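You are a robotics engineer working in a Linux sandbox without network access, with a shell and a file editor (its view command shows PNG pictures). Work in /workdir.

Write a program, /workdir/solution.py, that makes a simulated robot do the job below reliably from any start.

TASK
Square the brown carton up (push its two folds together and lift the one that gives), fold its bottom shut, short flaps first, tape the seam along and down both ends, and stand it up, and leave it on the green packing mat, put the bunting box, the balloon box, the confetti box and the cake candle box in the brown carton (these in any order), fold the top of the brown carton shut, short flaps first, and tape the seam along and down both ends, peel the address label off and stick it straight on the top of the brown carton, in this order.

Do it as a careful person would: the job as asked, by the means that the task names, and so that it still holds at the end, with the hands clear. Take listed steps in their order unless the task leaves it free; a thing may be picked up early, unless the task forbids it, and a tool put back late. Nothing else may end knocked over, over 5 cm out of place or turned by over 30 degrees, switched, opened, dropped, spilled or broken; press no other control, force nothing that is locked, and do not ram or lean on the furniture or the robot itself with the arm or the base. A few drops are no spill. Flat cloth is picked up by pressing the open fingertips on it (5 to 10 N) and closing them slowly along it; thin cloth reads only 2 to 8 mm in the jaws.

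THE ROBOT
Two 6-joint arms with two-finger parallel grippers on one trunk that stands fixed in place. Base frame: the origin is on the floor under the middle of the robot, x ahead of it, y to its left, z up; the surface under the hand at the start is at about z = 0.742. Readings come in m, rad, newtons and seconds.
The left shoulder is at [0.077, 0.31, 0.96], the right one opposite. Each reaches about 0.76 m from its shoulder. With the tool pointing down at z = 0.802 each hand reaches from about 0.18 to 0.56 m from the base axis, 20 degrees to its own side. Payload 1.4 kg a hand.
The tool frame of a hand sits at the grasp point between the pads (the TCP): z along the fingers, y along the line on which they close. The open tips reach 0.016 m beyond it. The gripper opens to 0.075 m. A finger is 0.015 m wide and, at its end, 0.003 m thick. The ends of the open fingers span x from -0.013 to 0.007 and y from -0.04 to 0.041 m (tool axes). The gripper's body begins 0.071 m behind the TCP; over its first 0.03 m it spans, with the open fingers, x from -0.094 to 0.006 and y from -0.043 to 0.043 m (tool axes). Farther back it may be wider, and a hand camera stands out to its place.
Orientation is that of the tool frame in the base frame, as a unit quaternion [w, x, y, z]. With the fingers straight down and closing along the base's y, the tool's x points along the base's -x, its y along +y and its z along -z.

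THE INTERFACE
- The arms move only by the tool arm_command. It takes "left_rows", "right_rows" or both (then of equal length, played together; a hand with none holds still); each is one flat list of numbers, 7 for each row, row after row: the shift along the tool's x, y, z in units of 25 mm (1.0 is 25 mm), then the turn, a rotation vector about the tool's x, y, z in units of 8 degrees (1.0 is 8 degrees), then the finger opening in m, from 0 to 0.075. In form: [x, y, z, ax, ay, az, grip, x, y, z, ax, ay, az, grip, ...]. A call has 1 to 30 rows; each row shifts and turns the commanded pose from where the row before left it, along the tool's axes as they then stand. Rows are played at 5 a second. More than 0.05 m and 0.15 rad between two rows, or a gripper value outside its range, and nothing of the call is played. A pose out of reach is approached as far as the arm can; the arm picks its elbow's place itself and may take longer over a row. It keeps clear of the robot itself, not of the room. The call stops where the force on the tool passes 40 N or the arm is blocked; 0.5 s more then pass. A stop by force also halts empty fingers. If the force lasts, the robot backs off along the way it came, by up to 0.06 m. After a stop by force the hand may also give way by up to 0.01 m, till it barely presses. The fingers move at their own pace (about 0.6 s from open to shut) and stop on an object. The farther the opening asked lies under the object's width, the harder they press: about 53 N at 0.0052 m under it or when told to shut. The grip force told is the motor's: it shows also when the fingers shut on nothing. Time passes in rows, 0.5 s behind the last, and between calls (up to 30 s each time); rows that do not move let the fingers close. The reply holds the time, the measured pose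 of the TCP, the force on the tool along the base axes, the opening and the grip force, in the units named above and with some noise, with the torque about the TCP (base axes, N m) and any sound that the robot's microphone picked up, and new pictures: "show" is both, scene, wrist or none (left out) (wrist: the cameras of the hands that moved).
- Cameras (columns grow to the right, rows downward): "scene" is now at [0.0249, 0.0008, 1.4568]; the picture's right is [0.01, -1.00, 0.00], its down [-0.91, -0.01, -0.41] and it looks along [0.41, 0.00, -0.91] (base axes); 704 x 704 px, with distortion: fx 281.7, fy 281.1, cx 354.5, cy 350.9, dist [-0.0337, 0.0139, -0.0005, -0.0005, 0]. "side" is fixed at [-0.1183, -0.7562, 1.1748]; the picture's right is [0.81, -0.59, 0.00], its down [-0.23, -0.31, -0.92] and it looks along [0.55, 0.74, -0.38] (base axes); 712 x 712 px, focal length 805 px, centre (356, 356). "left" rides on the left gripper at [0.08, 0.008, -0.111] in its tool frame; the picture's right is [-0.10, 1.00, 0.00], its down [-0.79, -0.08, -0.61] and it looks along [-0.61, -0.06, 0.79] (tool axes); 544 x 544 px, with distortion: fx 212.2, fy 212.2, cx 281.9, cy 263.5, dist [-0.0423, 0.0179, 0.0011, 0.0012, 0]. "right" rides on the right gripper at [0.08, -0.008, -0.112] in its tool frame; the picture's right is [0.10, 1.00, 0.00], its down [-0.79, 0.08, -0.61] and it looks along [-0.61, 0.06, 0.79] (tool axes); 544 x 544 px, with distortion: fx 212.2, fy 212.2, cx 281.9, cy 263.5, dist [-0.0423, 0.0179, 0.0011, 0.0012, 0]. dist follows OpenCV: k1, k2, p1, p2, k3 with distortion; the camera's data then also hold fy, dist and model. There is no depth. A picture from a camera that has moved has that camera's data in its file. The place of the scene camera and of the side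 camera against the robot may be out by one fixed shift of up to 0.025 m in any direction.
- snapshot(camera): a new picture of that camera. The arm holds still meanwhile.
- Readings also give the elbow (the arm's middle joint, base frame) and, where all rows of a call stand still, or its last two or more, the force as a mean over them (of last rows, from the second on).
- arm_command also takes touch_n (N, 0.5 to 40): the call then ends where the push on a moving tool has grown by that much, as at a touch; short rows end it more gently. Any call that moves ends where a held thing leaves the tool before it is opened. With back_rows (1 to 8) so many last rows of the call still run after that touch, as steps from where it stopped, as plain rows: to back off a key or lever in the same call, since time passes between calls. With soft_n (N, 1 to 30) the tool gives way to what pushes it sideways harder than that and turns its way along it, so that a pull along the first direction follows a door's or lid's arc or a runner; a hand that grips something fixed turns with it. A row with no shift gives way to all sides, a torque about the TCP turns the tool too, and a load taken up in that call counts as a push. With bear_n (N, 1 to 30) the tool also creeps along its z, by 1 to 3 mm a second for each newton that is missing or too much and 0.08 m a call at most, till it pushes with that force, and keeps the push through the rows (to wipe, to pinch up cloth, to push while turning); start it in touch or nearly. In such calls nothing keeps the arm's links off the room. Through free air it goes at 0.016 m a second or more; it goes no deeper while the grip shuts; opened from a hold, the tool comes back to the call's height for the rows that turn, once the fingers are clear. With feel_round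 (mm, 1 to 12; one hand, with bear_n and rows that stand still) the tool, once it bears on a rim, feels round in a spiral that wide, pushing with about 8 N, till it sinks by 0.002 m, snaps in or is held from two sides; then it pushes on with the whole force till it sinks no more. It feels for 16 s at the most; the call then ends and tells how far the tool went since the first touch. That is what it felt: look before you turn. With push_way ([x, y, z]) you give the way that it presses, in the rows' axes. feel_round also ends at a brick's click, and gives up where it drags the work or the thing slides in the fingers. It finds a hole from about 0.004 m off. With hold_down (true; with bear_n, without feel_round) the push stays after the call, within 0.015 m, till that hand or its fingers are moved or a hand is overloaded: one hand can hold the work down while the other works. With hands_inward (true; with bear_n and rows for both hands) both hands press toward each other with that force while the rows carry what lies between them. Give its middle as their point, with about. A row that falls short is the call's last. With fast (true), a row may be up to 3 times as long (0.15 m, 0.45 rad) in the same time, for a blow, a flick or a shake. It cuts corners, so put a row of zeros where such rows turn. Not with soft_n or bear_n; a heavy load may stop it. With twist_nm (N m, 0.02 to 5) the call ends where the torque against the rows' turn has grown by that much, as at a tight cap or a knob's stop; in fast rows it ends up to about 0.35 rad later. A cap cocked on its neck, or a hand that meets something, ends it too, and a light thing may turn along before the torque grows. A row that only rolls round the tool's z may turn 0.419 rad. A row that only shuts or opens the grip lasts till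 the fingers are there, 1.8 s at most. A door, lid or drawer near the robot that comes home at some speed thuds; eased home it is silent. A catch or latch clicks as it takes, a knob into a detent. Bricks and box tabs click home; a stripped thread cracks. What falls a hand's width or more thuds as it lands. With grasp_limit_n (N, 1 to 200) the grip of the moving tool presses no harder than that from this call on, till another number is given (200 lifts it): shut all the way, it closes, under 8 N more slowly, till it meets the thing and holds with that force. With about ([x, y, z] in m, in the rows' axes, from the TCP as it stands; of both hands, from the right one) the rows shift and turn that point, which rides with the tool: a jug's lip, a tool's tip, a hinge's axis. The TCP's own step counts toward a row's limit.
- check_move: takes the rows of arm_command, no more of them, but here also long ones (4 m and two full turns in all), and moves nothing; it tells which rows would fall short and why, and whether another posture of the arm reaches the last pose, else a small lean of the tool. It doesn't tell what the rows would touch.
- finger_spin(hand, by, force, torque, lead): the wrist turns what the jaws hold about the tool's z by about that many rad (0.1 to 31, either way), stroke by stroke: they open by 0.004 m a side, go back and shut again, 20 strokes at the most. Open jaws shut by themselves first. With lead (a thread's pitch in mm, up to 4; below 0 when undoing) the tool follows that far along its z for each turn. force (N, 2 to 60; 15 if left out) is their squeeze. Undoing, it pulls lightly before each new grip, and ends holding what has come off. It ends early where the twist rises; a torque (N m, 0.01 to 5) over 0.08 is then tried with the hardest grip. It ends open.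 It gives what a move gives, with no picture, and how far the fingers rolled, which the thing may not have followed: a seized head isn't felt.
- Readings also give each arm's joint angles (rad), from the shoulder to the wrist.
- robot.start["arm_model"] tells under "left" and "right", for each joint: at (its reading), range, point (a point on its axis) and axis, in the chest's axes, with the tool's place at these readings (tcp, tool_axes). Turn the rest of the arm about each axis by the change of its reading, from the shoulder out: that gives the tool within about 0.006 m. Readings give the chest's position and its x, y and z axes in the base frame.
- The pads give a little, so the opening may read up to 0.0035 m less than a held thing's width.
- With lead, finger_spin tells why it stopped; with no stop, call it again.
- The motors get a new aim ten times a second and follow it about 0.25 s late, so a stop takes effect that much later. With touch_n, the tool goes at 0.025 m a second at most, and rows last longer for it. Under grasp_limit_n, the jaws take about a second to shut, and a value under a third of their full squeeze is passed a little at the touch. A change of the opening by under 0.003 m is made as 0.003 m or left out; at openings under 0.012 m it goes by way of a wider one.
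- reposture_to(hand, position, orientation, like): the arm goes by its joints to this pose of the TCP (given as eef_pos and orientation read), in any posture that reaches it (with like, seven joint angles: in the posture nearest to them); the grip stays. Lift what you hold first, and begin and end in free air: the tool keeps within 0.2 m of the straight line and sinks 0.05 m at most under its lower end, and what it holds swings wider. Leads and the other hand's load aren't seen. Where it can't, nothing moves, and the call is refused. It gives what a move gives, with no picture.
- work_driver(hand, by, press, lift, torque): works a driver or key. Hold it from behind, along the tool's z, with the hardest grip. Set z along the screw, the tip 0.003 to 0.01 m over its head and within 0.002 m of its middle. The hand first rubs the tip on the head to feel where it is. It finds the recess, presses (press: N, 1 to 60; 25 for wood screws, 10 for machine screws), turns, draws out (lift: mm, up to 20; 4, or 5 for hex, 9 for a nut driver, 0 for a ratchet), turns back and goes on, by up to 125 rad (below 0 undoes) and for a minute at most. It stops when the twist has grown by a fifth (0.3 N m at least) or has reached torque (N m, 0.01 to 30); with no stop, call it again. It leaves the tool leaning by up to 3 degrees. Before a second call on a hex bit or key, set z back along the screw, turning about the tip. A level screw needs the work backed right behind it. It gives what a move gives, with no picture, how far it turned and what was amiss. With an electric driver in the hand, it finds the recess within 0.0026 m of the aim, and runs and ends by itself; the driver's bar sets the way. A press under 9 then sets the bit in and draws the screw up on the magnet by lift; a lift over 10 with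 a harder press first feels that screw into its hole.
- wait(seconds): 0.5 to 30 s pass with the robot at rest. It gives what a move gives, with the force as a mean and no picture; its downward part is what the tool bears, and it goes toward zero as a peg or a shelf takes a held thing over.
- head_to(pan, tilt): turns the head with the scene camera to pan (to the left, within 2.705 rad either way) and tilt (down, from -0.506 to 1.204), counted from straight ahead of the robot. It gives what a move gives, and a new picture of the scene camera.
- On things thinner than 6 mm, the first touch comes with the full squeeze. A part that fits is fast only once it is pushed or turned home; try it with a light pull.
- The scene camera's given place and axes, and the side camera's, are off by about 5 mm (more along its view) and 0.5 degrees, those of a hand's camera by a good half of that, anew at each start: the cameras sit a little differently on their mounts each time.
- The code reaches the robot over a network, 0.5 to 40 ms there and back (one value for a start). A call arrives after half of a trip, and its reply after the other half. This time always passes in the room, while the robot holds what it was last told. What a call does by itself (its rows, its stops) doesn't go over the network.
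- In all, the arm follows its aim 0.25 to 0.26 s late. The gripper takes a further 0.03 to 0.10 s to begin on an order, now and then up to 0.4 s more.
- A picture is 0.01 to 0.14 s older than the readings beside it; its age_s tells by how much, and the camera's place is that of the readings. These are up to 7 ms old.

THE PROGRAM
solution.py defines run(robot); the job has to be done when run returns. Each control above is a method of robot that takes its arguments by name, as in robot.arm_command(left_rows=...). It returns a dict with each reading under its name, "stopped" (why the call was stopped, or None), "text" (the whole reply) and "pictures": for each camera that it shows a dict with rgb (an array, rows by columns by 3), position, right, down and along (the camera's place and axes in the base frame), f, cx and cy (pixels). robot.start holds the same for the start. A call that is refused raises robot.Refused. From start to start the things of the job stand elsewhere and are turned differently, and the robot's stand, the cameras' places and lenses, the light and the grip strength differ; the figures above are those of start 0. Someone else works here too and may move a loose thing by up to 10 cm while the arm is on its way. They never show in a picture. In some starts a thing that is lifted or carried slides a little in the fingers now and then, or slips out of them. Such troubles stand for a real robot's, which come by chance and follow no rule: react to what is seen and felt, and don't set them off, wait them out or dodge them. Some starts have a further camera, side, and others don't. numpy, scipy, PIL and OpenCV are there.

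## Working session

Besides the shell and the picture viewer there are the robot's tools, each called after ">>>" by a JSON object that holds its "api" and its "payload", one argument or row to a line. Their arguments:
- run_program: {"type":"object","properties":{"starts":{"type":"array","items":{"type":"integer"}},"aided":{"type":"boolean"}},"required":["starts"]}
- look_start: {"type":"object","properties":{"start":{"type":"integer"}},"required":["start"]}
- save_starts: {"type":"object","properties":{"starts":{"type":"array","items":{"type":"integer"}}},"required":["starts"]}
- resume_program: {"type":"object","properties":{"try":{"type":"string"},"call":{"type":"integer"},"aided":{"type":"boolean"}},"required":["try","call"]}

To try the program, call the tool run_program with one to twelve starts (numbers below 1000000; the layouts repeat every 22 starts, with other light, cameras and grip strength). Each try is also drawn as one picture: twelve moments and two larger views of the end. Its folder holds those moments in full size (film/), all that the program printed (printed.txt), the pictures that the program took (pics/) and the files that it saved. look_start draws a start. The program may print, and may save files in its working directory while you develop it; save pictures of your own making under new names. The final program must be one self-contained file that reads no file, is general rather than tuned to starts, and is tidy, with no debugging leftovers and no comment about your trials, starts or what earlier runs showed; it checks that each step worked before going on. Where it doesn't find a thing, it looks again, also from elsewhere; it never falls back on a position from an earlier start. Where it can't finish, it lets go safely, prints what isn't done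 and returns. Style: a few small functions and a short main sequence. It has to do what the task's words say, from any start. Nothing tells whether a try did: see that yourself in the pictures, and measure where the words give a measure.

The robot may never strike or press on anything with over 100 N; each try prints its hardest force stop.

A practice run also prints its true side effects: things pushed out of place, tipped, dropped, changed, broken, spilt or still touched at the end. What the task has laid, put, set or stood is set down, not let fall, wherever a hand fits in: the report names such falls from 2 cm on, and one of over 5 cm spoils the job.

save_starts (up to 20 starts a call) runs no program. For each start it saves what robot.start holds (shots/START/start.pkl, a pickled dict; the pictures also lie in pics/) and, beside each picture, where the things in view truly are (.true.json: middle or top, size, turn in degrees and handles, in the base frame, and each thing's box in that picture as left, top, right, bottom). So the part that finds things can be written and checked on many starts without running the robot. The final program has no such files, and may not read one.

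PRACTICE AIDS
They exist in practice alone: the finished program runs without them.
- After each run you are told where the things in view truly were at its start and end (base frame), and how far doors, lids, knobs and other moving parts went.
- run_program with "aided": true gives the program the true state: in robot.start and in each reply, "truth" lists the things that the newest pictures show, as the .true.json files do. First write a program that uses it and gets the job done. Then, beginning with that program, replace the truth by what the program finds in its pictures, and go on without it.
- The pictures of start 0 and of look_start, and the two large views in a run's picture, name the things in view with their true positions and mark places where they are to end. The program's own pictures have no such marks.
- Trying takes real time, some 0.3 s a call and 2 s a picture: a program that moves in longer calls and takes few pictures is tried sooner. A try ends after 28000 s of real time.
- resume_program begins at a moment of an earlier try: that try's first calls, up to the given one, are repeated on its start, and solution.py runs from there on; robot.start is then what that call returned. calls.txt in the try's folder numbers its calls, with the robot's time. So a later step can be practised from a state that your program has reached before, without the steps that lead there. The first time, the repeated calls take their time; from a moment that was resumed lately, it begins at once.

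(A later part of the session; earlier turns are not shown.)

>>> {"api": "run_program", "payload": {
  "starts": [46,47,48,49,50,51,52,53,54,55,56,57]
}}

```text
start 46: the program ran to its end; ended at 1383 s after 554 calls; force stops 0; side effects: none; picture: runs/102_start46/film.png
truly, at the start (base frame, m): brown carton middle [0.521, 0.045, 0.744], turned -110.0 degrees; green packing mat top [0.485, 0.0, 0.742], turned -90.0 degrees; bunting box middle [0.385, 0.276, 0.755], turned -79.0 degrees; brown carton inside top [0.48, 0.061, 0.82], turned -110.0 degrees; balloon box middle [0.341, -0.3, 0.758], turned 180.0 degrees; confetti box middle [0.34, -0.44, 0.757], turned 169.0 degrees; cake candle box middle [0.539, 0.306, 0.751], turned 71.0 degrees; address label middle [0.678, 0.318, 0.816], turned -56.0 degrees; brown carton left bottom flap middle [0.452, 0.103, 0.75], turned to 0.0 degrees (shut 90.0, open 0.0); brown carton back bottom flap middle [0.386, -0.064, 0.753], turned to 0.0 degrees (shut 90.0, open 0.0); brown carton right bottom flap middle [0.379, -0.094, 0.746], turned to -0.0 degrees (shut 90.0, open 0.0); brown carton front bottom flap middle [0.438, 0.076, 0.744], turned to 0.0 degrees (shut 90.0, open 0.0); brown carton left wall middle [0.532, 0.073, 0.75], turned to 2.0 degrees (shut 90.0, open 0.0); brown carton back wall middle [0.469, -0.095, 0.753], turned to 178.0 degrees (shut 90.0, open 0.0); brown carton left top flap middle [0.612, 0.044, 0.75], turned to 0.0 degrees (shut 90.0, open 0.0); brown carton back top flap middle [0.553, -0.126, 0.753], turned to 0.0 degrees (shut 90.0, open 0.0)
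truly, at the end (base frame, m): brown carton middle [0.542, -0.029, 0.794], turned -75.0 degrees; green packing mat top [0.485, 0.0, 0.742], turned -90.0 degrees; bunting box middle [0.456, -0.101, 0.764], turned -164.0 degrees; brown carton inside top [0.467, -0.049, 0.75], turned -75.0 degrees; balloon box middle [0.492, 0.012, 0.767], turned 14.0 degrees; confetti box middle [0.428, -0.002, 0.767], turned 17.0 degrees; cake candle box middle [0.525, -0.091, 0.76], turned 16.0 degrees; address label middle [0.437, -0.067, 0.847], turned -165.0 degrees; red tape gun middle [0.56, -0.398, 0.769], turned 19.0 degrees
truly, parts that move: brown carton left bottom flap turns from 90 (shut) to 0 (open) degrees: 0 at the start, 0 to 132 on the way, 89.7 at the end; brown carton back bottom flap turns from 90 (shut) to 0 (open) degrees: 0 at the start, -64.8 to 90.3 on the way, 90 at the end; brown carton right bottom flap turns from 90 (shut) to 0 (open) degrees: -0 at the start, -0 to 125.1 on the way, 89.7 at the end; brown carton front bottom flap turns from 90 (shut) to 0 (open) degrees: 0 at the start, -2.1 to 90.3 on the way, 90 at the end; brown carton left wall turns from 90 (shut) to 0 (open) degrees: 2 at the start, 2 to 87.9 on the way, 87.4 at the end; brown carton back wall turns from 90 (shut) to 0 (open) degrees: 178 at the start, 45 to 178 on the way, 92.6 at the end; brown carton left top flap turns from 90 (shut) to 0 (open) degrees: 0 at the start, -0.1 to 132.2 on the way, 90 at the end; brown carton back top flap turns from 90 (shut) to 0 (open) degrees: 0 at the start, -32.7 to 90.4 on the way, 90.3 at the end
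the carton isn't between the hands: looking again

start 47: the program ran to its end; ended at 1504 s after 627 calls; force stops 0; side effects: none; picture: runs/102_start47/film.png
truly, at the start (base frame, m): brown carton middle [0.448, 0.086, 0.744], turned -63.0 degrees; green packing mat top [0.435, 0.1, 0.742], turned -90.0 degrees; bunting box middle [0.426, 0.36, 0.756], turned -153.0 degrees; brown carton inside top [0.408, 0.066, 0.82], turned -63.0 degrees; balloon box middle [0.351, -0.224, 0.758], turned 168.0 degrees; confetti box middle [0.337, -0.373, 0.757], turned -120.0 degrees; cake candle box middle [0.457, 0.517, 0.751], turned -14.0 degrees; address label middle [0.562, 0.404, 0.816], turned -77.0 degrees; brown carton front bottom flap middle [0.368, 0.046, 0.744], turned to 0.0 degrees (shut 90.0, open 0.0); brown carton left bottom flap middle [0.358, 0.075, 0.75], turned to 0.0 degrees (shut 90.0, open 0.0); brown carton back bottom flap middle [0.435, -0.088, 0.753], turned to 0.0 degrees (shut 90.0, open 0.0); brown carton left wall middle [0.434, 0.113, 0.75], turned to 2.0 degrees (shut 90.0, open 0.0); brown carton back wall middle [0.515, -0.048, 0.753], turned to 178.0 degrees (shut 90.0, open 0.0); brown carton left top flap middle [0.51, 0.151, 0.75], turned to 0.0 degrees (shut 90.0, open 0.0); brown carton front top flap middle [0.527, 0.125, 0.744], turned to 0.0 degrees (shut 90.0, open 0.0); brown carton back top flap middle [0.594, -0.009, 0.753], turned to 0.0 degrees (shut 90.0, open 0.0)
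truly, at the end (base frame, m): brown carton middle [0.528, 0.015, 0.794], turned -78.0 degrees; green packing mat top [0.435, 0.1, 0.742], turned -90.0 degrees; bunting box middle [0.439, -0.051, 0.764], turned -168.0 degrees; brown carton inside top [0.453, -0.001, 0.75], turned -78.0 degrees; balloon box middle [0.479, 0.058, 0.767], turned -168.0 degrees; confetti box middle [0.414, 0.047, 0.767], turned 12.0 degrees; cake candle box middle [0.507, -0.046, 0.76], turned -166.0 degrees; address label middle [0.421, -0.012, 0.847], turned -167.0 degrees
truly, parts that move: brown carton front bottom flap turns from 90 (shut) to 0 (open) degrees: 0 at the start, -1.2 to 90.3 on the way, 90 at the end; brown carton left bottom flap turns from 90 (shut) to 0 (open) degrees: 0 at the start, 0 to 133.7 on the way, 89.7 at the end; brown carton back bottom flap turns from 90 (shut) to 0 (open) degrees: 0 at the start, -70.5 to 90.3 on the way, 90 at the end; brown carton left wall turns from 90 (shut) to 0 (open) degrees: 2 at the start, 2 to 88.2 on the way, 87.4 at the end; brown carton back wall turns from 90 (shut) to 0 (open) degrees: 178 at the start, 45 to 178 on the way, 92.6 at the end; brown carton left top flap turns from 90 (shut) to 0 (open) degrees: 0 at the start, -0.1 to 133.2 on the way, 89.9 at the end; brown carton front top flap turns from 90 (shut) to 0 (open) degrees: 0 at the start, -38.6 to 90.3 on the way, 90.2 at the end; brown carton back top flap turns from 90 (shut) to 0 (open) degrees: 0 at the start, -32.4 to 90.3 on the way, 90.2 at the end

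start 48: the program ran to its end; ended at 2071 s after 893 calls; force stops 0; side effects: none; picture: runs/102_start48/film.png
truly, at the start (base frame, m): brown carton middle [0.532, 0.177, 0.744], turned -97.0 degrees; green packing mat top [0.585, 0.1, 0.742], turned -90.0 degrees; bunting box middle [0.55, 0.484, 0.755], turned 19.0 degrees; brown carton inside top [0.487, 0.183, 0.82], turned -97.0 degrees; balloon box middle [0.475, -0.213, 0.758], turned -8.0 degrees; confetti box middle [0.5, -0.325, 0.757], turned 167.0 degrees; cake candle box middle [0.6, 0.356, 0.751], turned -72.0 degrees; address label middle [0.778, 0.402, 0.816], turned -127.0 degrees; brown carton left bottom flap middle [0.451, 0.218, 0.75], turned to 0.0 degrees (shut 90.0, open 0.0); brown carton front bottom flap middle [0.444, 0.188, 0.744], turned to 0.0 degrees (shut 90.0, open 0.0); brown carton left wall middle [0.535, 0.207, 0.75], turned to 2.0 degrees (shut 90.0, open 0.0); brown carton back bottom flap middle [0.425, 0.04, 0.753], turned to 0.0 degrees (shut 90.0, open 0.0); brown carton right bottom flap middle [0.425, 0.009, 0.746], turned to -0.0 degrees (shut 90.0, open 0.0); brown carton back wall middle [0.513, 0.029, 0.753], turned to 178.0 degrees (shut 90.0, open 0.0); brown carton left top flap middle [0.62, 0.197, 0.75], turned to 0.0 degrees (shut 90.0, open 0.0); brown carton front top flap middle [0.62, 0.166, 0.744], turned to 0.0 degrees (shut 90.0, open 0.0)
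truly, at the end (base frame, m): brown carton middle [0.559, -0.005, 0.794], turned -75.0 degrees; green packing mat top [0.585, 0.1, 0.742], turned -90.0 degrees; bunting box middle [0.471, -0.079, 0.764], turned -164.0 degrees; brown carton inside top [0.485, -0.025, 0.75], turned -75.0 degrees; balloon box middle [0.513, 0.029, 0.767], turned 16.0 degrees; confetti box middle [0.449, 0.022, 0.767], turned 16.0 degrees; cake candle box middle [0.534, -0.07, 0.76], turned -165.0 degrees; address label middle [0.458, -0.043, 0.847], turned -163.0 degrees
truly, parts that move: brown carton left bottom flap turns from 90 (shut) to 0 (open) degrees: 0 at the start, -7.1 to 131.1 on the way, 89.7 at the end; brown carton front bottom flap turns from 90 (shut) to 0 (open) degrees: 0 at the start, -4.7 to 90.3 on the way, 90 at the end; brown carton left wall turns from 90 (shut) to 0 (open) degrees: 2 at the start, 2 to 92.6 on the way, 87.4 at the end; brown carton back bottom flap turns from 90 (shut) to 0 (open) degrees: 0 at the start, -68 to 90.3 on the way, 90 at the end; brown carton right bottom flap turns from 90 (shut) to 0 (open) degrees: -0 at the start, -0.1 to 120.2 on the way, 89.7 at the end; brown carton back wall turns from 90 (shut) to 0 (open) degrees: 178 at the start, 45 to 178 on the way, 92.6 at the end; brown carton left top flap turns from 90 (shut) to 0 (open) degrees: 0 at the start, -4.1 to 125.6 on the way, 89.9 at the end; brown carton front top flap turns from 90 (shut) to 0 (open) degrees: 0 at the start, -39.2 to 90.3 on the way, 90.2 at the end
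the right flap doesn't go down: looking again
the gun has slid in the fingers: looking again
the gun has slid in the fingers: looking again
the gun has slid in the fingers: looking again
the gun has slid in the fingers: looking again
the fingers missed the flap: looking again

start 49: the program ran to its end; ended at 1472 s after 585 calls; force stops 0; side effects: none; picture: runs/102_start49/film.png
truly, at the start (base frame, m): brown carton middle [0.453, 0.031, 0.744], turned -68.0 degrees; green packing mat top [0.435, 0.0, 0.742], turned -90.0 degrees; bunting box middle [0.342, 0.328, 0.755], turned 148.0 degrees; brown carton inside top [0.411, 0.015, 0.82], turned -68.0 degrees; balloon box middle [0.311, -0.253, 0.759], turned -169.0 degrees; confetti box middle [0.35, -0.379, 0.757], turned -53.0 degrees; cake candle box middle [0.639, 0.142, 0.751], turned -88.0 degrees; address label middle [0.649, 0.306, 0.816], turned -86.0 degrees; brown carton left bottom flap middle [0.363, 0.028, 0.75], turned to 0.0 degrees (shut 90.0, open 0.0); brown carton left wall middle [0.442, 0.059, 0.75], turned to 2.0 degrees (shut 90.0, open 0.0); brown carton front bottom flap middle [0.37, -0.002, 0.744], turned to 0.0 degrees (shut 90.0, open 0.0); brown carton back bottom flap middle [0.426, -0.141, 0.753], turned to 0.0 degrees (shut 90.0, open 0.0); brown carton left top flap middle [0.521, 0.091, 0.75], turned to 0.0 degrees (shut 90.0, open 0.0); brown carton front top flap middle [0.535, 0.064, 0.744], turned to 0.0 degrees (shut 90.0, open 0.0); brown carton back wall middle [0.508, -0.108, 0.753], turned to 178.0 degrees (shut 90.0, open 0.0); brown carton back top flap middle [0.591, -0.075, 0.753], turned to 0.0 degrees (shut 90.0, open 0.0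)
truly, at the end (base frame, m): brown carton middle [0.54, -0.025, 0.794], turned -75.0 degrees; green packing mat top [0.435, 0.0, 0.742], turned -90.0 degrees; bunting box middle [0.453, -0.102, 0.764], turned 15.0 degrees; brown carton inside top [0.466, -0.045, 0.75], turned -75.0 degrees; balloon box middle [0.492, 0.014, 0.767], turned 16.0 degrees; confetti box middle [0.426, 0.004, 0.767], turned 15.0 degrees; cake candle box middle [0.517, -0.084, 0.76], turned -165.0 degrees; address label middle [0.436, -0.054, 0.847], turned -166.0 degrees
truly, parts that move: brown carton left bottom flap turns from 90 (shut) to 0 (open) degrees: 0 at the start, 0 to 136.5 on the way, 89.7 at the end; brown carton left wall turns from 90 (shut) to 0 (open) degrees: 2 at the start, 2 to 135 on the way, 87.4 at the end; brown carton front bottom flap turns from 90 (shut) to 0 (open) degrees: 0 at the start, -1.5 to 90.3 on the way, 90 at the end; brown carton back bottom flap turns from 90 (shut) to 0 (open) degrees: 0 at the start, -65.9 to 90.3 on the way, 90 at the end; brown carton left top flap turns from 90 (shut) to 0 (open) degrees: 0 at the start, -0.1 to 130.6 on the way, 90 at the end; brown carton front top flap turns from 90 (shut) to 0 (open) degrees: 0 at the start, -37.2 to 90.3 on the way, 90.2 at the end; brown carton back wall turns from 90 (shut) to 0 (open) degrees: 178 at the start, 45 to 178 on the way, 92.6 at the end; brown carton back top flap turns from 90 (shut) to 0 (open) degrees: 0 at the start, -32.6 to 90.3 on the way, 90.3 at the end
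a move was stopped: looking again
a move was stopped: looking again

start 50: the program ran to its end; ended at 1372 s after 580 calls; force stops 0; side effects: none; picture: runs/102_start50/film.png
truly, at the start (base frame, m): brown carton middle [0.409, -0.059, 0.744], turned -82.0 degrees; green packing mat top [0.485, -0.05, 0.742], turned -90.0 degrees; bunting box middle [0.441, 0.351, 0.755], turned -131.0 degrees; brown carton inside top [0.365, -0.065, 0.82], turned -82.0 degrees; balloon box middle [0.422, -0.376, 0.758], turned -89.0 degrees; confetti box middle [0.402, -0.509, 0.757], turned 64.0 degrees; cake candle box middle [0.455, 0.225, 0.751], turned 33.0 degrees; address label middle [0.56, 0.289, 0.816], turned -100.0 degrees; brown carton front bottom flap middle [0.321, -0.07, 0.744], turned to 0.0 degrees (shut 90.0, open 0.0); brown carton back bottom flap middle [0.341, -0.219, 0.753], turned to 0.0 degrees (shut 90.0, open 0.0); brown carton left bottom flap middle [0.321, -0.04, 0.75], turned to 0.0 degrees (shut 90.0, open 0.0); brown carton back wall middle [0.429, -0.207, 0.753], turned to 178.0 degrees (shut 90.0, open 0.0); brown carton left wall middle [0.405, -0.029, 0.75], turned to 2.0 degrees (shut 90.0, open 0.0); brown carton front top flap middle [0.497, -0.047, 0.744], turned to 0.0 degrees (shut 90.0, open 0.0); brown carton left top flap middle [0.489, -0.018, 0.75], turned to 0.0 degrees (shut 90.0, open 0.0); brown carton back top flap middle [0.517, -0.196, 0.753], turned to 0.0 degrees (shut 90.0, open 0.0)
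truly, at the end (base frame, m): brown carton middle [0.538, -0.035, 0.794], turned -77.0 degrees; green packing mat top [0.485, -0.05, 0.742], turned -90.0 degrees; bunting box middle [0.447, -0.107, 0.764], turned -165.0 degrees; brown carton inside top [0.463, -0.053, 0.75], turned -77.0 degrees; balloon box middle [0.492, 0.006, 0.767], turned 12.0 degrees; confetti box middle [0.424, -0.003, 0.767], turned -168.0 degrees; cake candle box middle [0.516, -0.094, 0.76], turned 16.0 degrees; address label middle [0.431, -0.062, 0.847], turned -168.0 degrees
truly, parts that move: brown carton front bottom flap turns from 90 (shut) to 0 (open) degrees: 0 at the start, -2.8 to 90.3 on the way, 90 at the end; brown carton back bottom flap turns from 90 (shut) to 0 (open) degrees: 0 at the start, -73.6 to 90.3 on the way, 90 at the end; brown carton left bottom flap turns from 90 (shut) to 0 (open) degrees: 0 at the start, 0 to 128.9 on the way, 89.7 at the end; brown carton back wall turns from 90 (shut) to 0 (open) degrees: 178 at the start, 45 to 178 on the way, 92.6 at the end; brown carton left wall turns from 90 (shut) to 0 (open) degrees: 2 at the start, 2 to 88.9 on the way, 87.4 at the end; brown carton front top flap turns from 90 (shut) to 0 (open) degrees: 0 at the start, -42.4 to 90.3 on the way, 90.2 at the end; brown carton left top flap turns from 90 (shut) to 0 (open) degrees: 0 at the start, 0 to 131.4 on the way, 90 at the end; brown carton back top flap turns from 90 (shut) to 0 (open) degrees: 0 at the start, -32.8 to 90.4 on the way, 90.3 at the end
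the carton isn't between the hands: looking again

start 51: the program ran to its end; ended at 1290 s after 536 calls; force stops 0; side effects: none; picture: runs/102_start51/film.png
truly, at the start (base frame, m): brown carton middle [0.454, 0.11, 0.744], turned -88.0 degrees; green packing mat top [0.435, 0.05, 0.742], turned -90.0 degrees; bunting box middle [0.458, 0.515, 0.755], turned 44.0 degrees; brown carton inside top [0.41, 0.109, 0.82], turned -88.0 degrees; balloon box middle [0.323, -0.36, 0.758], turned -169.0 degrees; confetti box middle [0.325, -0.263, 0.757], turned -109.0 degrees; cake candle box middle [0.379, 0.318, 0.751], turned 25.0 degrees; address label middle [0.562, 0.345, 0.816], turned -98.0 degrees; brown carton left bottom flap middle [0.369, 0.138, 0.75], turned to 0.0 degrees (shut 90.0, open 0.0); brown carton back bottom flap middle [0.37, -0.042, 0.753], turned to 0.0 degrees (shut 90.0, open 0.0); brown carton right bottom flap middle [0.374, -0.072, 0.746], turned to -0.0 degrees (shut 90.0, open 0.0); brown carton front bottom flap middle [0.366, 0.107, 0.744], turned to 0.0 degrees (shut 90.0, open 0.0); brown carton left wall middle [0.454, 0.14, 0.75], turned to 2.0 degrees (shut 90.0, open 0.0); brown carton back wall middle [0.459, -0.04, 0.753], turned to 178.0 degrees (shut 90.0, open 0.0); brown carton left top flap middle [0.539, 0.142, 0.75], turned to 0.0 degrees (shut 90.0, open 0.0); brown carton front top flap middle [0.543, 0.112, 0.744], turned to 0.0 degrees (shut 90.0, open 0.0)
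truly, at the end (base frame, m): brown carton middle [0.534, -0.025, 0.794], turned -76.0 degrees; green packing mat top [0.435, 0.05, 0.742], turned -90.0 degrees; bunting box middle [0.444, -0.096, 0.764], turned 14.0 degrees; brown carton inside top [0.459, -0.043, 0.75], turned -76.0 degrees; balloon box middle [0.484, 0.016, 0.767], turned 12.0 degrees; confetti box middle [0.418, 0.009, 0.767], turned 13.0 degrees; cake candle box middle [0.512, -0.085, 0.76], turned 17.0 degrees; address label middle [0.43, -0.058, 0.847], turned -168.0 degrees
truly, parts that move: brown carton left bottom flap turns from 90 (shut) to 0 (open) degrees: 0 at the start, 0 to 131.5 on the way, 89.7 at the end; brown carton back bottom flap turns from 90 (shut) to 0 (open) degrees: 0 at the start, -67.4 to 90.3 on the way, 90 at the end; brown carton right bottom flap turns from 90 (shut) to 0 (open) degrees: -0 at the start, -0 to 121.7 on the way, 89.7 at the end; brown carton front bottom flap turns from 90 (shut) to 0 (open) degrees: 0 at the start, -1.2 to 90.3 on the way, 90 at the end; brown carton left wall turns from 90 (shut) to 0 (open) degrees: 2 at the start, 2 to 88.5 on the way, 88.1 at the end; brown carton back wall turns from 90 (shut) to 0 (open) degrees: 178 at the start, 45 to 178 on the way, 91.9 at the end; brown carton left top flap turns from 90 (shut) to 0 (open) degrees: 0 at the start, -0.2 to 129.6 on the way, 89.9 at the end; brown carton front top flap turns from 90 (shut) to 0 (open) degrees: 0 at the start, -37.5 to 90.3 on the way, 90.2 at the end

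start 52: the program ran to its end; ended at 860 s after 387 calls; force stops 0; side effects: post carton is still touched; picture: runs/102_start52/film.png
truly, at the start (base frame, m): brown carton middle [0.535, 0.115, 0.744], turned -100.0 degrees; green packing mat top [0.535, 0.05, 0.742], turned -90.0 degrees; bunting box middle [0.459, 0.423, 0.755], turned -176.0 degrees; brown carton inside top [0.491, 0.122, 0.82], turned -100.0 degrees; balloon box middle [0.443, -0.241, 0.758], turned 26.0 degrees; confetti box middle [0.45, -0.38, 0.757], turned -59.0 degrees; cake candle box middle [0.439, 0.291, 0.752], turned -171.0 degrees; address label middle [0.675, 0.383, 0.816], turned -88.0 degrees; brown carton left bottom flap middle [0.456, 0.159, 0.75], turned to 0.0 degrees (shut 90.0, open 0.0); brown carton front bottom flap middle [0.447, 0.13, 0.744], turned to 0.0 degrees (shut 90.0, open 0.0); brown carton back bottom flap middle [0.422, -0.018, 0.753], turned to 0.0 degrees (shut 90.0, open 0.0); brown carton right bottom flap middle [0.42, -0.048, 0.746], turned to -0.0 degrees (shut 90.0, open 0.0); brown carton left wall middle [0.54, 0.144, 0.75], turned to 2.0 degrees (shut 90.0, open 0.0); brown carton back wall middle [0.509, -0.033, 0.753], turned to 178.0 degrees (shut 90.0, open 0.0); brown carton left top flap middle [0.623, 0.13, 0.75], turned to 0.0 degrees (shut 90.0, open 0.0); brown carton front top flap middle [0.622, 0.1, 0.744], turned to 0.0 degrees (shut 90.0, open 0.0)
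truly, at the end (base frame, m): brown carton middle [0.229, -0.004, 0.818], turned -116.0 degrees; green packing mat top [0.535, 0.05, 0.742], turned -90.0 degrees; bunting box middle [0.459, 0.423, 0.755], turned -176.0 degrees; brown carton inside top [0.268, -0.041, 0.888], turned -116.0 degrees; balloon box middle [0.423, -0.304, 0.758], turned 87.0 degrees; confetti box middle [0.424, -0.43, 0.757], turned -90.0 degrees; cake candle box middle [0.446, 0.548, 0.751], turned -90.0 degrees; address label middle [0.675, 0.383, 0.816], turned -88.0 degrees; red tape gun middle [0.53, -0.429, 0.769], turned -85.0 degrees; brown carton right wall middle [0.243, -0.137, 0.825], turned to 88.0 degrees (shut 90.0, open 0.0); brown carton right bottom flap middle [0.238, -0.104, 0.876], turned to 89.7 degrees (shut 90.0, open 0.0); brown carton right top flap middle [0.281, -0.137, 0.75], turned to 0.0 degrees (shut 90.0, open 0.0)
truly, parts that move: brown carton left bottom flap turns from 90 (shut) to 0 (open) degrees: 0 at the start, 0 to 130.5 on the way, 89.7 at the end; brown carton front bottom flap turns from 90 (shut) to 0 (open) degrees: 0 at the start, 0 to 90.3 on the way, 89.7 at the end; brown carton back bottom flap turns from 90 (shut) to 0 (open) degrees: 0 at the start, -67.2 to 90.3 on the way, 89.7 at the end; brown carton right bottom flap turns from 90 (shut) to 0 (open) degrees: -0 at the start, -0 to 126.7 on the way, 89.7 at the end; brown carton left wall turns from 90 (shut) to 0 (open) degrees: 2 at the start, 2 to 88.3 on the way, 88 at the end; brown carton back wall turns from 90 (shut) to 0 (open) degrees: 178 at the start, 45 to 178 on the way, 92 at the end; brown carton left top flap turns from 90 (shut) to 0 (open) degrees: 0 at the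 start, -0.1 to 0.6 on the way, 0.6 at the end; brown carton front top flap turns from 90 (shut) to 0 (open) degrees: 0 at the start, 0 to 3.7 on the way, 0.9 at the end
a move fell short: looking again
the carton isn't between the hands: looking again
the carton isn't between the hands: looking again
the carton isn't between the hands: looking again
the carton isn't between the hands: looking again
the carton isn't between the hands: looking again
the carton isn't between the hands: looking again
the carton isn't between the hands: looking again
the carton isn't between the hands: looking again
Stopped, because too many tries. Not done: standing it up on the mat; putting the boxes in; closing and taping its top; sticking the label on; putting the gun back.

start 53: the program ran to its end; ended at 1303 s after 522 calls; force stops 0; side effects: none; picture: runs/102_start53/film.png
truly, at the start (base frame, m): brown carton middle [0.505, -0.025, 0.744], turned -100.0 degrees; green packing mat top [0.535, -0.05, 0.742], turned -90.0 degrees; bunting box middle [0.541, 0.251, 0.755], turned 103.0 degrees; brown carton inside top [0.461, -0.017, 0.82], turned -100.0 degrees; balloon box middle [0.417, -0.338, 0.758], turned 93.0 degrees; confetti box middle [0.39, -0.473, 0.757], turned 26.0 degrees; cake candle box middle [0.4, 0.273, 0.751], turned 84.0 degrees; address label middle [0.675, 0.291, 0.816], turned -63.0 degrees; brown carton back bottom flap middle [0.39, -0.156, 0.753], turned to 0.0 degrees (shut 90.0, open 0.0); brown carton right bottom flap middle [0.389, -0.186, 0.746], turned to -0.0 degrees (shut 90.0, open 0.0); brown carton back wall middle [0.478, -0.172, 0.753], turned to 178.0 degrees (shut 90.0, open 0.0); brown carton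 front bottom flap middle [0.417, -0.009, 0.744], turned to 0.0 degrees (shut 90.0, open 0.0); brown carton left bottom flap middle [0.427, 0.02, 0.75], turned to 0.0 degrees (shut 90.0, open 0.0); brown carton back top flap middle [0.565, -0.188, 0.753], turned to 0.0 degrees (shut 90.0, open 0.0); brown carton left wall middle [0.51, 0.005, 0.75], turned to 2.0 degrees (shut 90.0, open 0.0); brown carton front top flap middle [0.592, -0.041, 0.744], turned to 0.0 degrees (shut 90.0, open 0.0)
truly, at the end (base frame, m): brown carton middle [0.558, -0.032, 0.794], turned -75.0 degrees; green packing mat top [0.535, -0.05, 0.742], turned -90.0 degrees; bunting box middle [0.472, -0.106, 0.764], turned -163.0 degrees; brown carton inside top [0.484, -0.053, 0.75], turned -75.0 degrees; balloon box middle [0.512, 0.019, 0.767], turned -161.0 degrees; cake candle box middle [0.539, -0.093, 0.76], turned 21.0 degrees; address label middle [0.453, -0.067, 0.847], turned -168.0 degrees
truly, parts that move: brown carton back bottom flap turns from 90 (shut) to 0 (open) degrees: 0 at the start, -66.4 to 90.3 on the way, 90 at the end; brown carton right bottom flap turns from 90 (shut) to 0 (open) degrees: -0 at the start, -0 to 125.2 on the way, 89.7 at the end; brown carton back wall turns from 90 (shut) to 0 (open) degrees: 178 at the start, 45 to 178 on the way, 92.6 at the end; brown carton front bottom flap turns from 90 (shut) to 0 (open) degrees: 0 at the start, -2.6 to 90.3 on the way, 90 at the end; brown carton left bottom flap turns from 90 (shut) to 0 (open) degrees: 0 at the start, 0 to 134 on the way, 89.7 at the end; brown carton back top flap turns from 90 (shut) to 0 (open) degrees: 0 at the start, -32.8 to 90.4 on the way, 90.3 at the end; brown carton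 left wall turns from 90 (shut) to 0 (open) degrees: 2 at the start, 2 to 89 on the way, 87.4 at the end; brown carton front top flap turns from 90 (shut) to 0 (open) degrees: 0 at the start, -42.6 to 90.3 on the way, 90.2 at the end

start 54: the program ran to its end; ended at 745 s after 321 calls; force stops 0; side effects: post carton is still touched; picture: runs/102_start54/film.png
truly, at the start (base frame, m): brown carton middle [0.518, 0.038, 0.744], turned -82.0 degrees; green packing mat top [0.535, -0.05, 0.742], turned -90.0 degrees; bunting box middle [0.46, 0.352, 0.755], turned 47.0 degrees; brown carton inside top [0.474, 0.032, 0.82], turned -82.0 degrees; balloon box middle [0.463, -0.307, 0.758], turned 100.0 degrees; confetti box middle [0.439, -0.454, 0.757], turned -80.0 degrees; cake candle box middle [0.507, 0.235, 0.751], turned -103.0 degrees; address label middle [0.737, 0.248, 0.816], turned -54.0 degrees; brown carton back bottom flap middle [0.452, -0.123, 0.753], turned to 0.0 degrees (shut 90.0, open 0.0); brown carton right bottom flap middle [0.46, -0.152, 0.746], turned to -0.0 degrees (shut 90.0, open 0.0); brown carton front bottom flap middle [0.43, 0.025, 0.744], turned to 0.0 degrees (shut 90.0, open 0.0); brown carton back wall middle [0.54, -0.11, 0.753], turned to 178.0 degrees (shut 90.0, open 0.0); brown carton left bottom flap middle [0.429, 0.056, 0.75], turned to 0.0 degrees (shut 90.0, open 0.0); brown carton right wall middle [0.544, -0.14, 0.746], turned to 2.0 degrees (shut 90.0, open 0.0); brown carton left wall middle [0.513, 0.068, 0.75], turned to 2.0 degrees (shut 90.0, open 0.0); brown carton back top flap middle [0.628, -0.097, 0.753], turned to 0.0 degrees (shut 90.0, open 0.0)
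truly, at the end (base frame, m): brown carton middle [0.241, 0.006, 0.822], turned -122.0 degrees; green packing mat top [0.535, -0.05, 0.742], turned -90.0 degrees; bunting box middle [0.46, 0.352, 0.755], turned 47.0 degrees; brown carton inside top [0.268, -0.042, 0.892], turned -122.0 degrees; balloon box middle [0.422, -0.573, 0.758], turned 90.0 degrees; confetti box middle [0.422, -0.425, 0.757], turned -89.0 degrees; cake candle box middle [0.525, 0.427, 0.751], turned -135.0 degrees; address label middle [0.737, 0.248, 0.816], turned -54.0 degrees; red tape gun middle [0.532, -0.423, 0.769], turned -85.0 degrees; brown carton right wall middle [0.237, -0.129, 0.817], turned to 87.4 degrees (shut 90.0, open 0.0); brown carton right bottom flap middle [0.232, -0.1, 0.87], turned to 89.8 degrees (shut 90.0, open 0.0); brown carton back wall middle [0.341, -0.093, 0.885], turned to 92.6 degrees (shut 90.0, open 0.0); brown carton back bottom flap middle [0.287, -0.071, 0.911], turned to 90.1 degrees (shut 90.0, open 0.0)
truly, parts that move: brown carton back bottom flap turns from 90 (shut) to 0 (open) degrees: 0 at the start, -70.1 to 90.3 on the way, 90.1 at the end; brown carton right bottom flap turns from 90 (shut) to 0 (open) degrees: -0 at the start, -0 to 121.4 on the way, 89.8 at the end; brown carton front bottom flap turns from 90 (shut) to 0 (open) degrees: 0 at the start, -1.2 to 90.3 on the way, 90.2 at the end; brown carton back wall turns from 90 (shut) to 0 (open) degrees: 178 at the start, 45 to 178 on the way, 92.6 at the end; brown carton left bottom flap turns from 90 (shut) to 0 (open) degrees: 0 at the start, 0 to 131.5 on the way, 89.9 at the end; brown carton right wall turns from 90 (shut) to 0 (open) degrees: 2 at the start, 2 to 135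 on the way, 87.4 at the end; brown carton left wall turns from 90 (shut) to 0 (open) degrees: 2 at the start, 2 to 87.9 on the way, 87.4 at the end; brown carton back top flap turns from 90 (shut) to 0 (open) degrees: 0 at the start, 0 to 2.5 on the way, 0.7 at the end
the confetti box has moved: looking again
the carton isn't between the hands: looking again
neither hand has room: looking again
neither hand has room: looking again
neither hand has room: looking again
neither hand has room: looking again
neither hand has room: looking again
neither hand has room: looking again
neither hand has room: looking again
Stopped, because too many tries. Not done: standing it up on the mat; putting the boxes in; closing and taping its top; sticking the label on; putting the gun back.

start 55: the program ran to its end; ended at 1310 s after 532 calls; force stops 0; side effects: none; picture: runs/102_start55/film.png
truly, at the start (base frame, m): brown carton middle [0.481, 0.112, 0.744], turned -99.0 degrees; green packing mat top [0.535, 0.05, 0.742], turned -90.0 degrees; bunting box middle [0.558, 0.518, 0.755], turned -88.0 degrees; brown carton inside top [0.437, 0.119, 0.82], turned -99.0 degrees; balloon box middle [0.423, -0.209, 0.759], turned 173.0 degrees; confetti box middle [0.411, -0.391, 0.757], turned -158.0 degrees; cake candle box middle [0.513, 0.377, 0.751], turned 56.0 degrees; address label middle [0.673, 0.378, 0.816], turned -122.0 degrees; brown carton back bottom flap middle [0.371, -0.023, 0.753], turned to 0.0 degrees (shut 90.0, open 0.0); brown carton right bottom flap middle [0.37, -0.053, 0.746], turned to -0.0 degrees (shut 90.0, open 0.0); brown carton back wall middle [0.459, -0.036, 0.753], turned to 178.0 degrees (shut 90.0, open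 0.0); brown carton front bottom flap middle [0.393, 0.126, 0.744], turned to 0.0 degrees (shut 90.0, open 0.0); brown carton left bottom flap middle [0.402, 0.155, 0.75], turned to 0.0 degrees (shut 90.0, open 0.0); brown carton back top flap middle [0.547, -0.049, 0.753], turned to 0.0 degrees (shut 90.0, open 0.0); brown carton left wall middle [0.486, 0.142, 0.75], turned to 2.0 degrees (shut 90.0, open 0.0); brown carton front top flap middle [0.569, 0.099, 0.744], turned to 0.0 degrees (shut 90.0, open 0.0)
truly, at the end (base frame, m): brown carton middle [0.564, -0.027, 0.794], turned -76.0 degrees; green packing mat top [0.535, 0.05, 0.742], turned -90.0 degrees; bunting box middle [0.474, -0.095, 0.764], turned -167.0 degrees; brown carton inside top [0.489, -0.045, 0.75], turned -76.0 degrees; balloon box middle [0.523, 0.009, 0.767], turned -168.0 degrees; cake candle box middle [0.541, -0.087, 0.76], turned 15.0 degrees; address label middle [0.46, -0.054, 0.847], turned -164.0 degrees
truly, parts that move: brown carton back bottom flap turns from 90 (shut) to 0 (open) degrees: 0 at the start, -68.2 to 90.3 on the way, 90 at the end; brown carton right bottom flap turns from 90 (shut) to 0 (open) degrees: -0 at the start, -0 to 126.3 on the way, 89.8 at the end; brown carton back wall turns from 90 (shut) to 0 (open) degrees: 178 at the start, 45 to 178 on the way, 91.8 at the end; brown carton front bottom flap turns from 90 (shut) to 0 (open) degrees: 0 at the start, -1.5 to 90.3 on the way, 90 at the end; brown carton left bottom flap turns from 90 (shut) to 0 (open) degrees: 0 at the start, 0 to 134.9 on the way, 89.7 at the end; brown carton back top flap turns from 90 (shut) to 0 (open) degrees: 0 at the start, -31.3 to 90.3 on the way, 90.3 at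 the end; brown carton left wall turns from 90 (shut) to 0 (open) degrees: 2 at the start, 2 to 90.8 on the way, 88.2 at the end; brown carton front top flap turns from 90 (shut) to 0 (open) degrees: 0 at the start, -40.6 to 90.3 on the way, 90.2 at the end

start 56: the program ran to its end; ended at 1491 s after 618 calls; force stops 0; side effects: none; picture: runs/102_start56/film.png
truly, at the start (base frame, m): brown carton middle [0.529, 0.132, 0.744], turned -104.0 degrees; green packing mat top [0.485, 0.1, 0.742], turned -90.0 degrees; bunting box middle [0.491, 0.475, 0.755], turned 9.0 degrees; brown carton inside top [0.485, 0.143, 0.82], turned -104.0 degrees; balloon box middle [0.378, -0.156, 0.758], turned -94.0 degrees; confetti box middle [0.353, -0.267, 0.757], turned 5.0 degrees; cake candle box middle [0.363, 0.473, 0.751], turned -39.0 degrees; address label middle [0.596, 0.434, 0.816], turned -94.0 degrees; brown carton back bottom flap middle [0.406, 0.008, 0.753], turned to 0.0 degrees (shut 90.0, open 0.0); brown carton right bottom flap middle [0.403, -0.022, 0.746], turned to -0.0 degrees (shut 90.0, open 0.0); brown carton back wall middle [0.492, -0.013, 0.753], turned to 178.0 degrees (shut 90.0, open 0.0); brown carton front bottom flap middle [0.442, 0.154, 0.744], turned to 0.0 degrees (shut 90.0, open 0.0); brown carton left bottom flap middle [0.453, 0.182, 0.75], turned to 0.0 degrees (shut 90.0, open 0.0); brown carton back top flap middle [0.579, -0.034, 0.753], turned to 0.0 degrees (shut 90.0, open 0.0); brown carton left wall middle [0.536, 0.162, 0.75], turned to 2.0 degrees (shut 90.0, open 0.0); brown carton front top flap middle [0.615, 0.111, 0.744], turned to 0.0 degrees (shut 90.0, open 0.0)
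truly, at the end (base frame, m): brown carton middle [0.533, 0.021, 0.794], turned -77.0 degrees; green packing mat top [0.485, 0.1, 0.742], turned -90.0 degrees; bunting box middle [0.444, -0.047, 0.764], turned -166.0 degrees; brown carton inside top [0.459, 0.004, 0.75], turned -77.0 degrees; balloon box middle [0.487, 0.066, 0.767], turned 13.0 degrees; confetti box middle [0.419, 0.053, 0.767], turned -167.0 degrees; cake candle box middle [0.512, -0.036, 0.76], turned -162.0 degrees; address label middle [0.431, -0.011, 0.847], turned -165.0 degrees
truly, parts that move: brown carton back bottom flap turns from 90 (shut) to 0 (open) degrees: 0 at the start, -66.7 to 90.3 on the way, 90 at the end; brown carton right bottom flap turns from 90 (shut) to 0 (open) degrees: -0 at the start, -0 to 125.2 on the way, 89.7 at the end; brown carton back wall turns from 90 (shut) to 0 (open) degrees: 178 at the start, 45 to 178 on the way, 92.6 at the end; brown carton front bottom flap turns from 90 (shut) to 0 (open) degrees: 0 at the start, -1.2 to 90.3 on the way, 90 at the end; brown carton left bottom flap turns from 90 (shut) to 0 (open) degrees: 0 at the start, 0 to 132.5 on the way, 89.7 at the end; brown carton back top flap turns from 90 (shut) to 0 (open) degrees: 0 at the start, -32.5 to 90.3 on the way, 90.3 at the end; brown carton left wall turns from 90 (shut) to 0 (open) degrees: 2 at the start, 2 to 89.7 on the way, 87.4 at the end; brown carton front top flap turns from 90 (shut) to 0 (open) degrees: 0 at the start, -37.1 to 90.3 on the way, 90.2 at the end
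a move was stopped: looking again
the carton isn't between the hands: looking again
the fingers missed the flap: looking again
the fingers missed the flap: looking again
the fingers missed the flap: looking again

start 57: the program ran to its end; ended at 1376 s after 576 calls; force stops 0; side effects: none; picture: runs/102_start57/film.png
truly, at the start (base frame, m): brown carton middle [0.51, 0.074, 0.744], turned -54.0 degrees; green packing mat top [0.485, 0.1, 0.742], turned -90.0 degrees; bunting box middle [0.336, 0.378, 0.755], turned -166.0 degrees; brown carton inside top [0.474, 0.048, 0.82], turned -54.0 degrees; balloon box middle [0.379, -0.191, 0.758], turned -129.0 degrees; confetti box middle [0.376, -0.373, 0.757], turned -128.0 degrees; cake candle box middle [0.437, 0.372, 0.751], turned 138.0 degrees; address label middle [0.551, 0.414, 0.816], turned -91.0 degrees; brown carton front bottom flap middle [0.438, 0.022, 0.744], turned to 0.0 degrees (shut 90.0, open 0.0); brown carton left bottom flap middle [0.423, 0.049, 0.75], turned to 0.0 degrees (shut 90.0, open 0.0); brown carton left wall middle [0.492, 0.098, 0.75], turned to 2.0 degrees (shut 90.0, open 0.0); brown carton back bottom flap middle [0.525, -0.1, 0.753], turned to 0.0 degrees (shut 90.0, open 0.0); brown carton left top flap middle [0.561, 0.148, 0.75], turned to 0.0 degrees (shut 90.0, open 0.0); brown carton front top flap middle [0.582, 0.125, 0.744], turned to 0.0 degrees (shut 90.0, open 0.0); brown carton back wall middle [0.597, -0.048, 0.753], turned to 178.0 degrees (shut 90.0, open 0.0); label feeder middle [0.577, 0.413, 0.777], turned -91.0 degrees
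truly, at the end (base frame, m): brown carton middle [0.547, 0.017, 0.794], turned -77.0 degrees; green packing mat top [0.485, 0.1, 0.742], turned -90.0 degrees; bunting box middle [0.456, -0.052, 0.764], turned -165.0 degrees; brown carton inside top [0.472, -0.001, 0.75], turned -77.0 degrees; balloon box middle [0.5, 0.059, 0.767], turned 13.0 degrees; confetti box middle [0.433, 0.05, 0.767], turned 14.0 degrees; cake candle box middle [0.522, -0.042, 0.76], turned 17.0 degrees; address label middle [0.441, -0.014, 0.847], turned -166.0 degrees; label feeder middle [0.577, 0.413, 0.777], turned -91.0 degrees
truly, parts that move: brown carton front bottom flap turns from 90 (shut) to 0 (open) degrees: 0 at the start, -1.4 to 90.3 on the way, 90 at the end; brown carton left bottom flap turns from 90 (shut) to 0 (open) degrees: 0 at the start, 0 to 132.8 on the way, 89.7 at the end; brown carton left wall turns from 90 (shut) to 0 (open) degrees: 2 at the start, 2 to 135 on the way, 87.4 at the end; brown carton back bottom flap turns from 90 (shut) to 0 (open) degrees: 0 at the start, -67.8 to 90.3 on the way, 90 at the end; brown carton left top flap turns from 90 (shut) to 0 (open) degrees: 0 at the start, -0.2 to 131 on the way, 90 at the end; brown carton front top flap turns from 90 (shut) to 0 (open) degrees: 0 at the start, -40.2 to 90.3 on the way, 90.2 at the end; brown carton back wall turns from 90 (shut) to 0 (open) degrees: 178 at the start, 45 to 178 on the way, 92.6 at the end; brown carton back top flap turns from 90 (shut) to 0 (open) degrees: 0 at the start, -32.2 to 90.3 on the way, 90.3 at the end
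a move was stopped: looking again
a move was stopped: looking again
```

```bash
cd /workdir; cp solution.py /tmp/solution_102.py; ls runs/102_start52 runs/102_start52/film; wc -l runs/102_start52/calls.txt; sed -n 255,300p runs/102_start52/calls.txt
```

```text
runs/102_start52:
calls.txt
film
film.png
pics
printed.txt
solution.py

runs/102_start52/film:
00_0s.png
01_68s.png
02_132s.png
03_200s.png
04_324s.png
05_430s.png
06_531s.png
07_629s.png
08_734s.png
09_779s.png
10_828s.png
11_860s.png
387 runs/102_start52/calls.txt
255 557.1 s arm_command
256 559.8 s arm_command
257 562.2 s arm_command
258 563.3 s arm_command
259 564.6 s arm_command
260 566.2 s arm_command
261 567.9 s arm_command
262 572.0 s arm_command
263 576.9 s arm_command
264 583.2 s arm_command
265 584.1 s arm_command
266 585.1 s arm_command
267 586.4 s arm_command
268 587.5 s arm_command
269 588.7 s arm_command
270 589.8 s arm_command
271 592.7 s arm_command
272 597.4 s arm_command
273 597.4 s snapshot
274 600.3 s snapshot
275 604.1 s arm_command
276 607.9 s arm_command
277 608.8 s arm_command
278 609.7 s arm_command
279 609.8 s snapshot
280 611.2 s arm_command
281 612.8 s arm_command
282 615.7 s arm_command
283 616.8 s arm_command
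284 618.4 s arm_command
285 619.5 s arm_command
286 621.2 s arm_command
287 624.9 s arm_command
288 628.7 s arm_command
289 628.8 s snapshot
290 649.7 s arm_command
291 653.4 s arm_command
292 654.3 s arm_command
293 655.2 s arm_command
294 655.3 s snapshot
295 656.7 s arm_command
296 658.6 s arm_command
297 659.8 s arm_command
298 661.3 s arm_command
299 662.4 s arm_command
300 664.0 s arm_command
```

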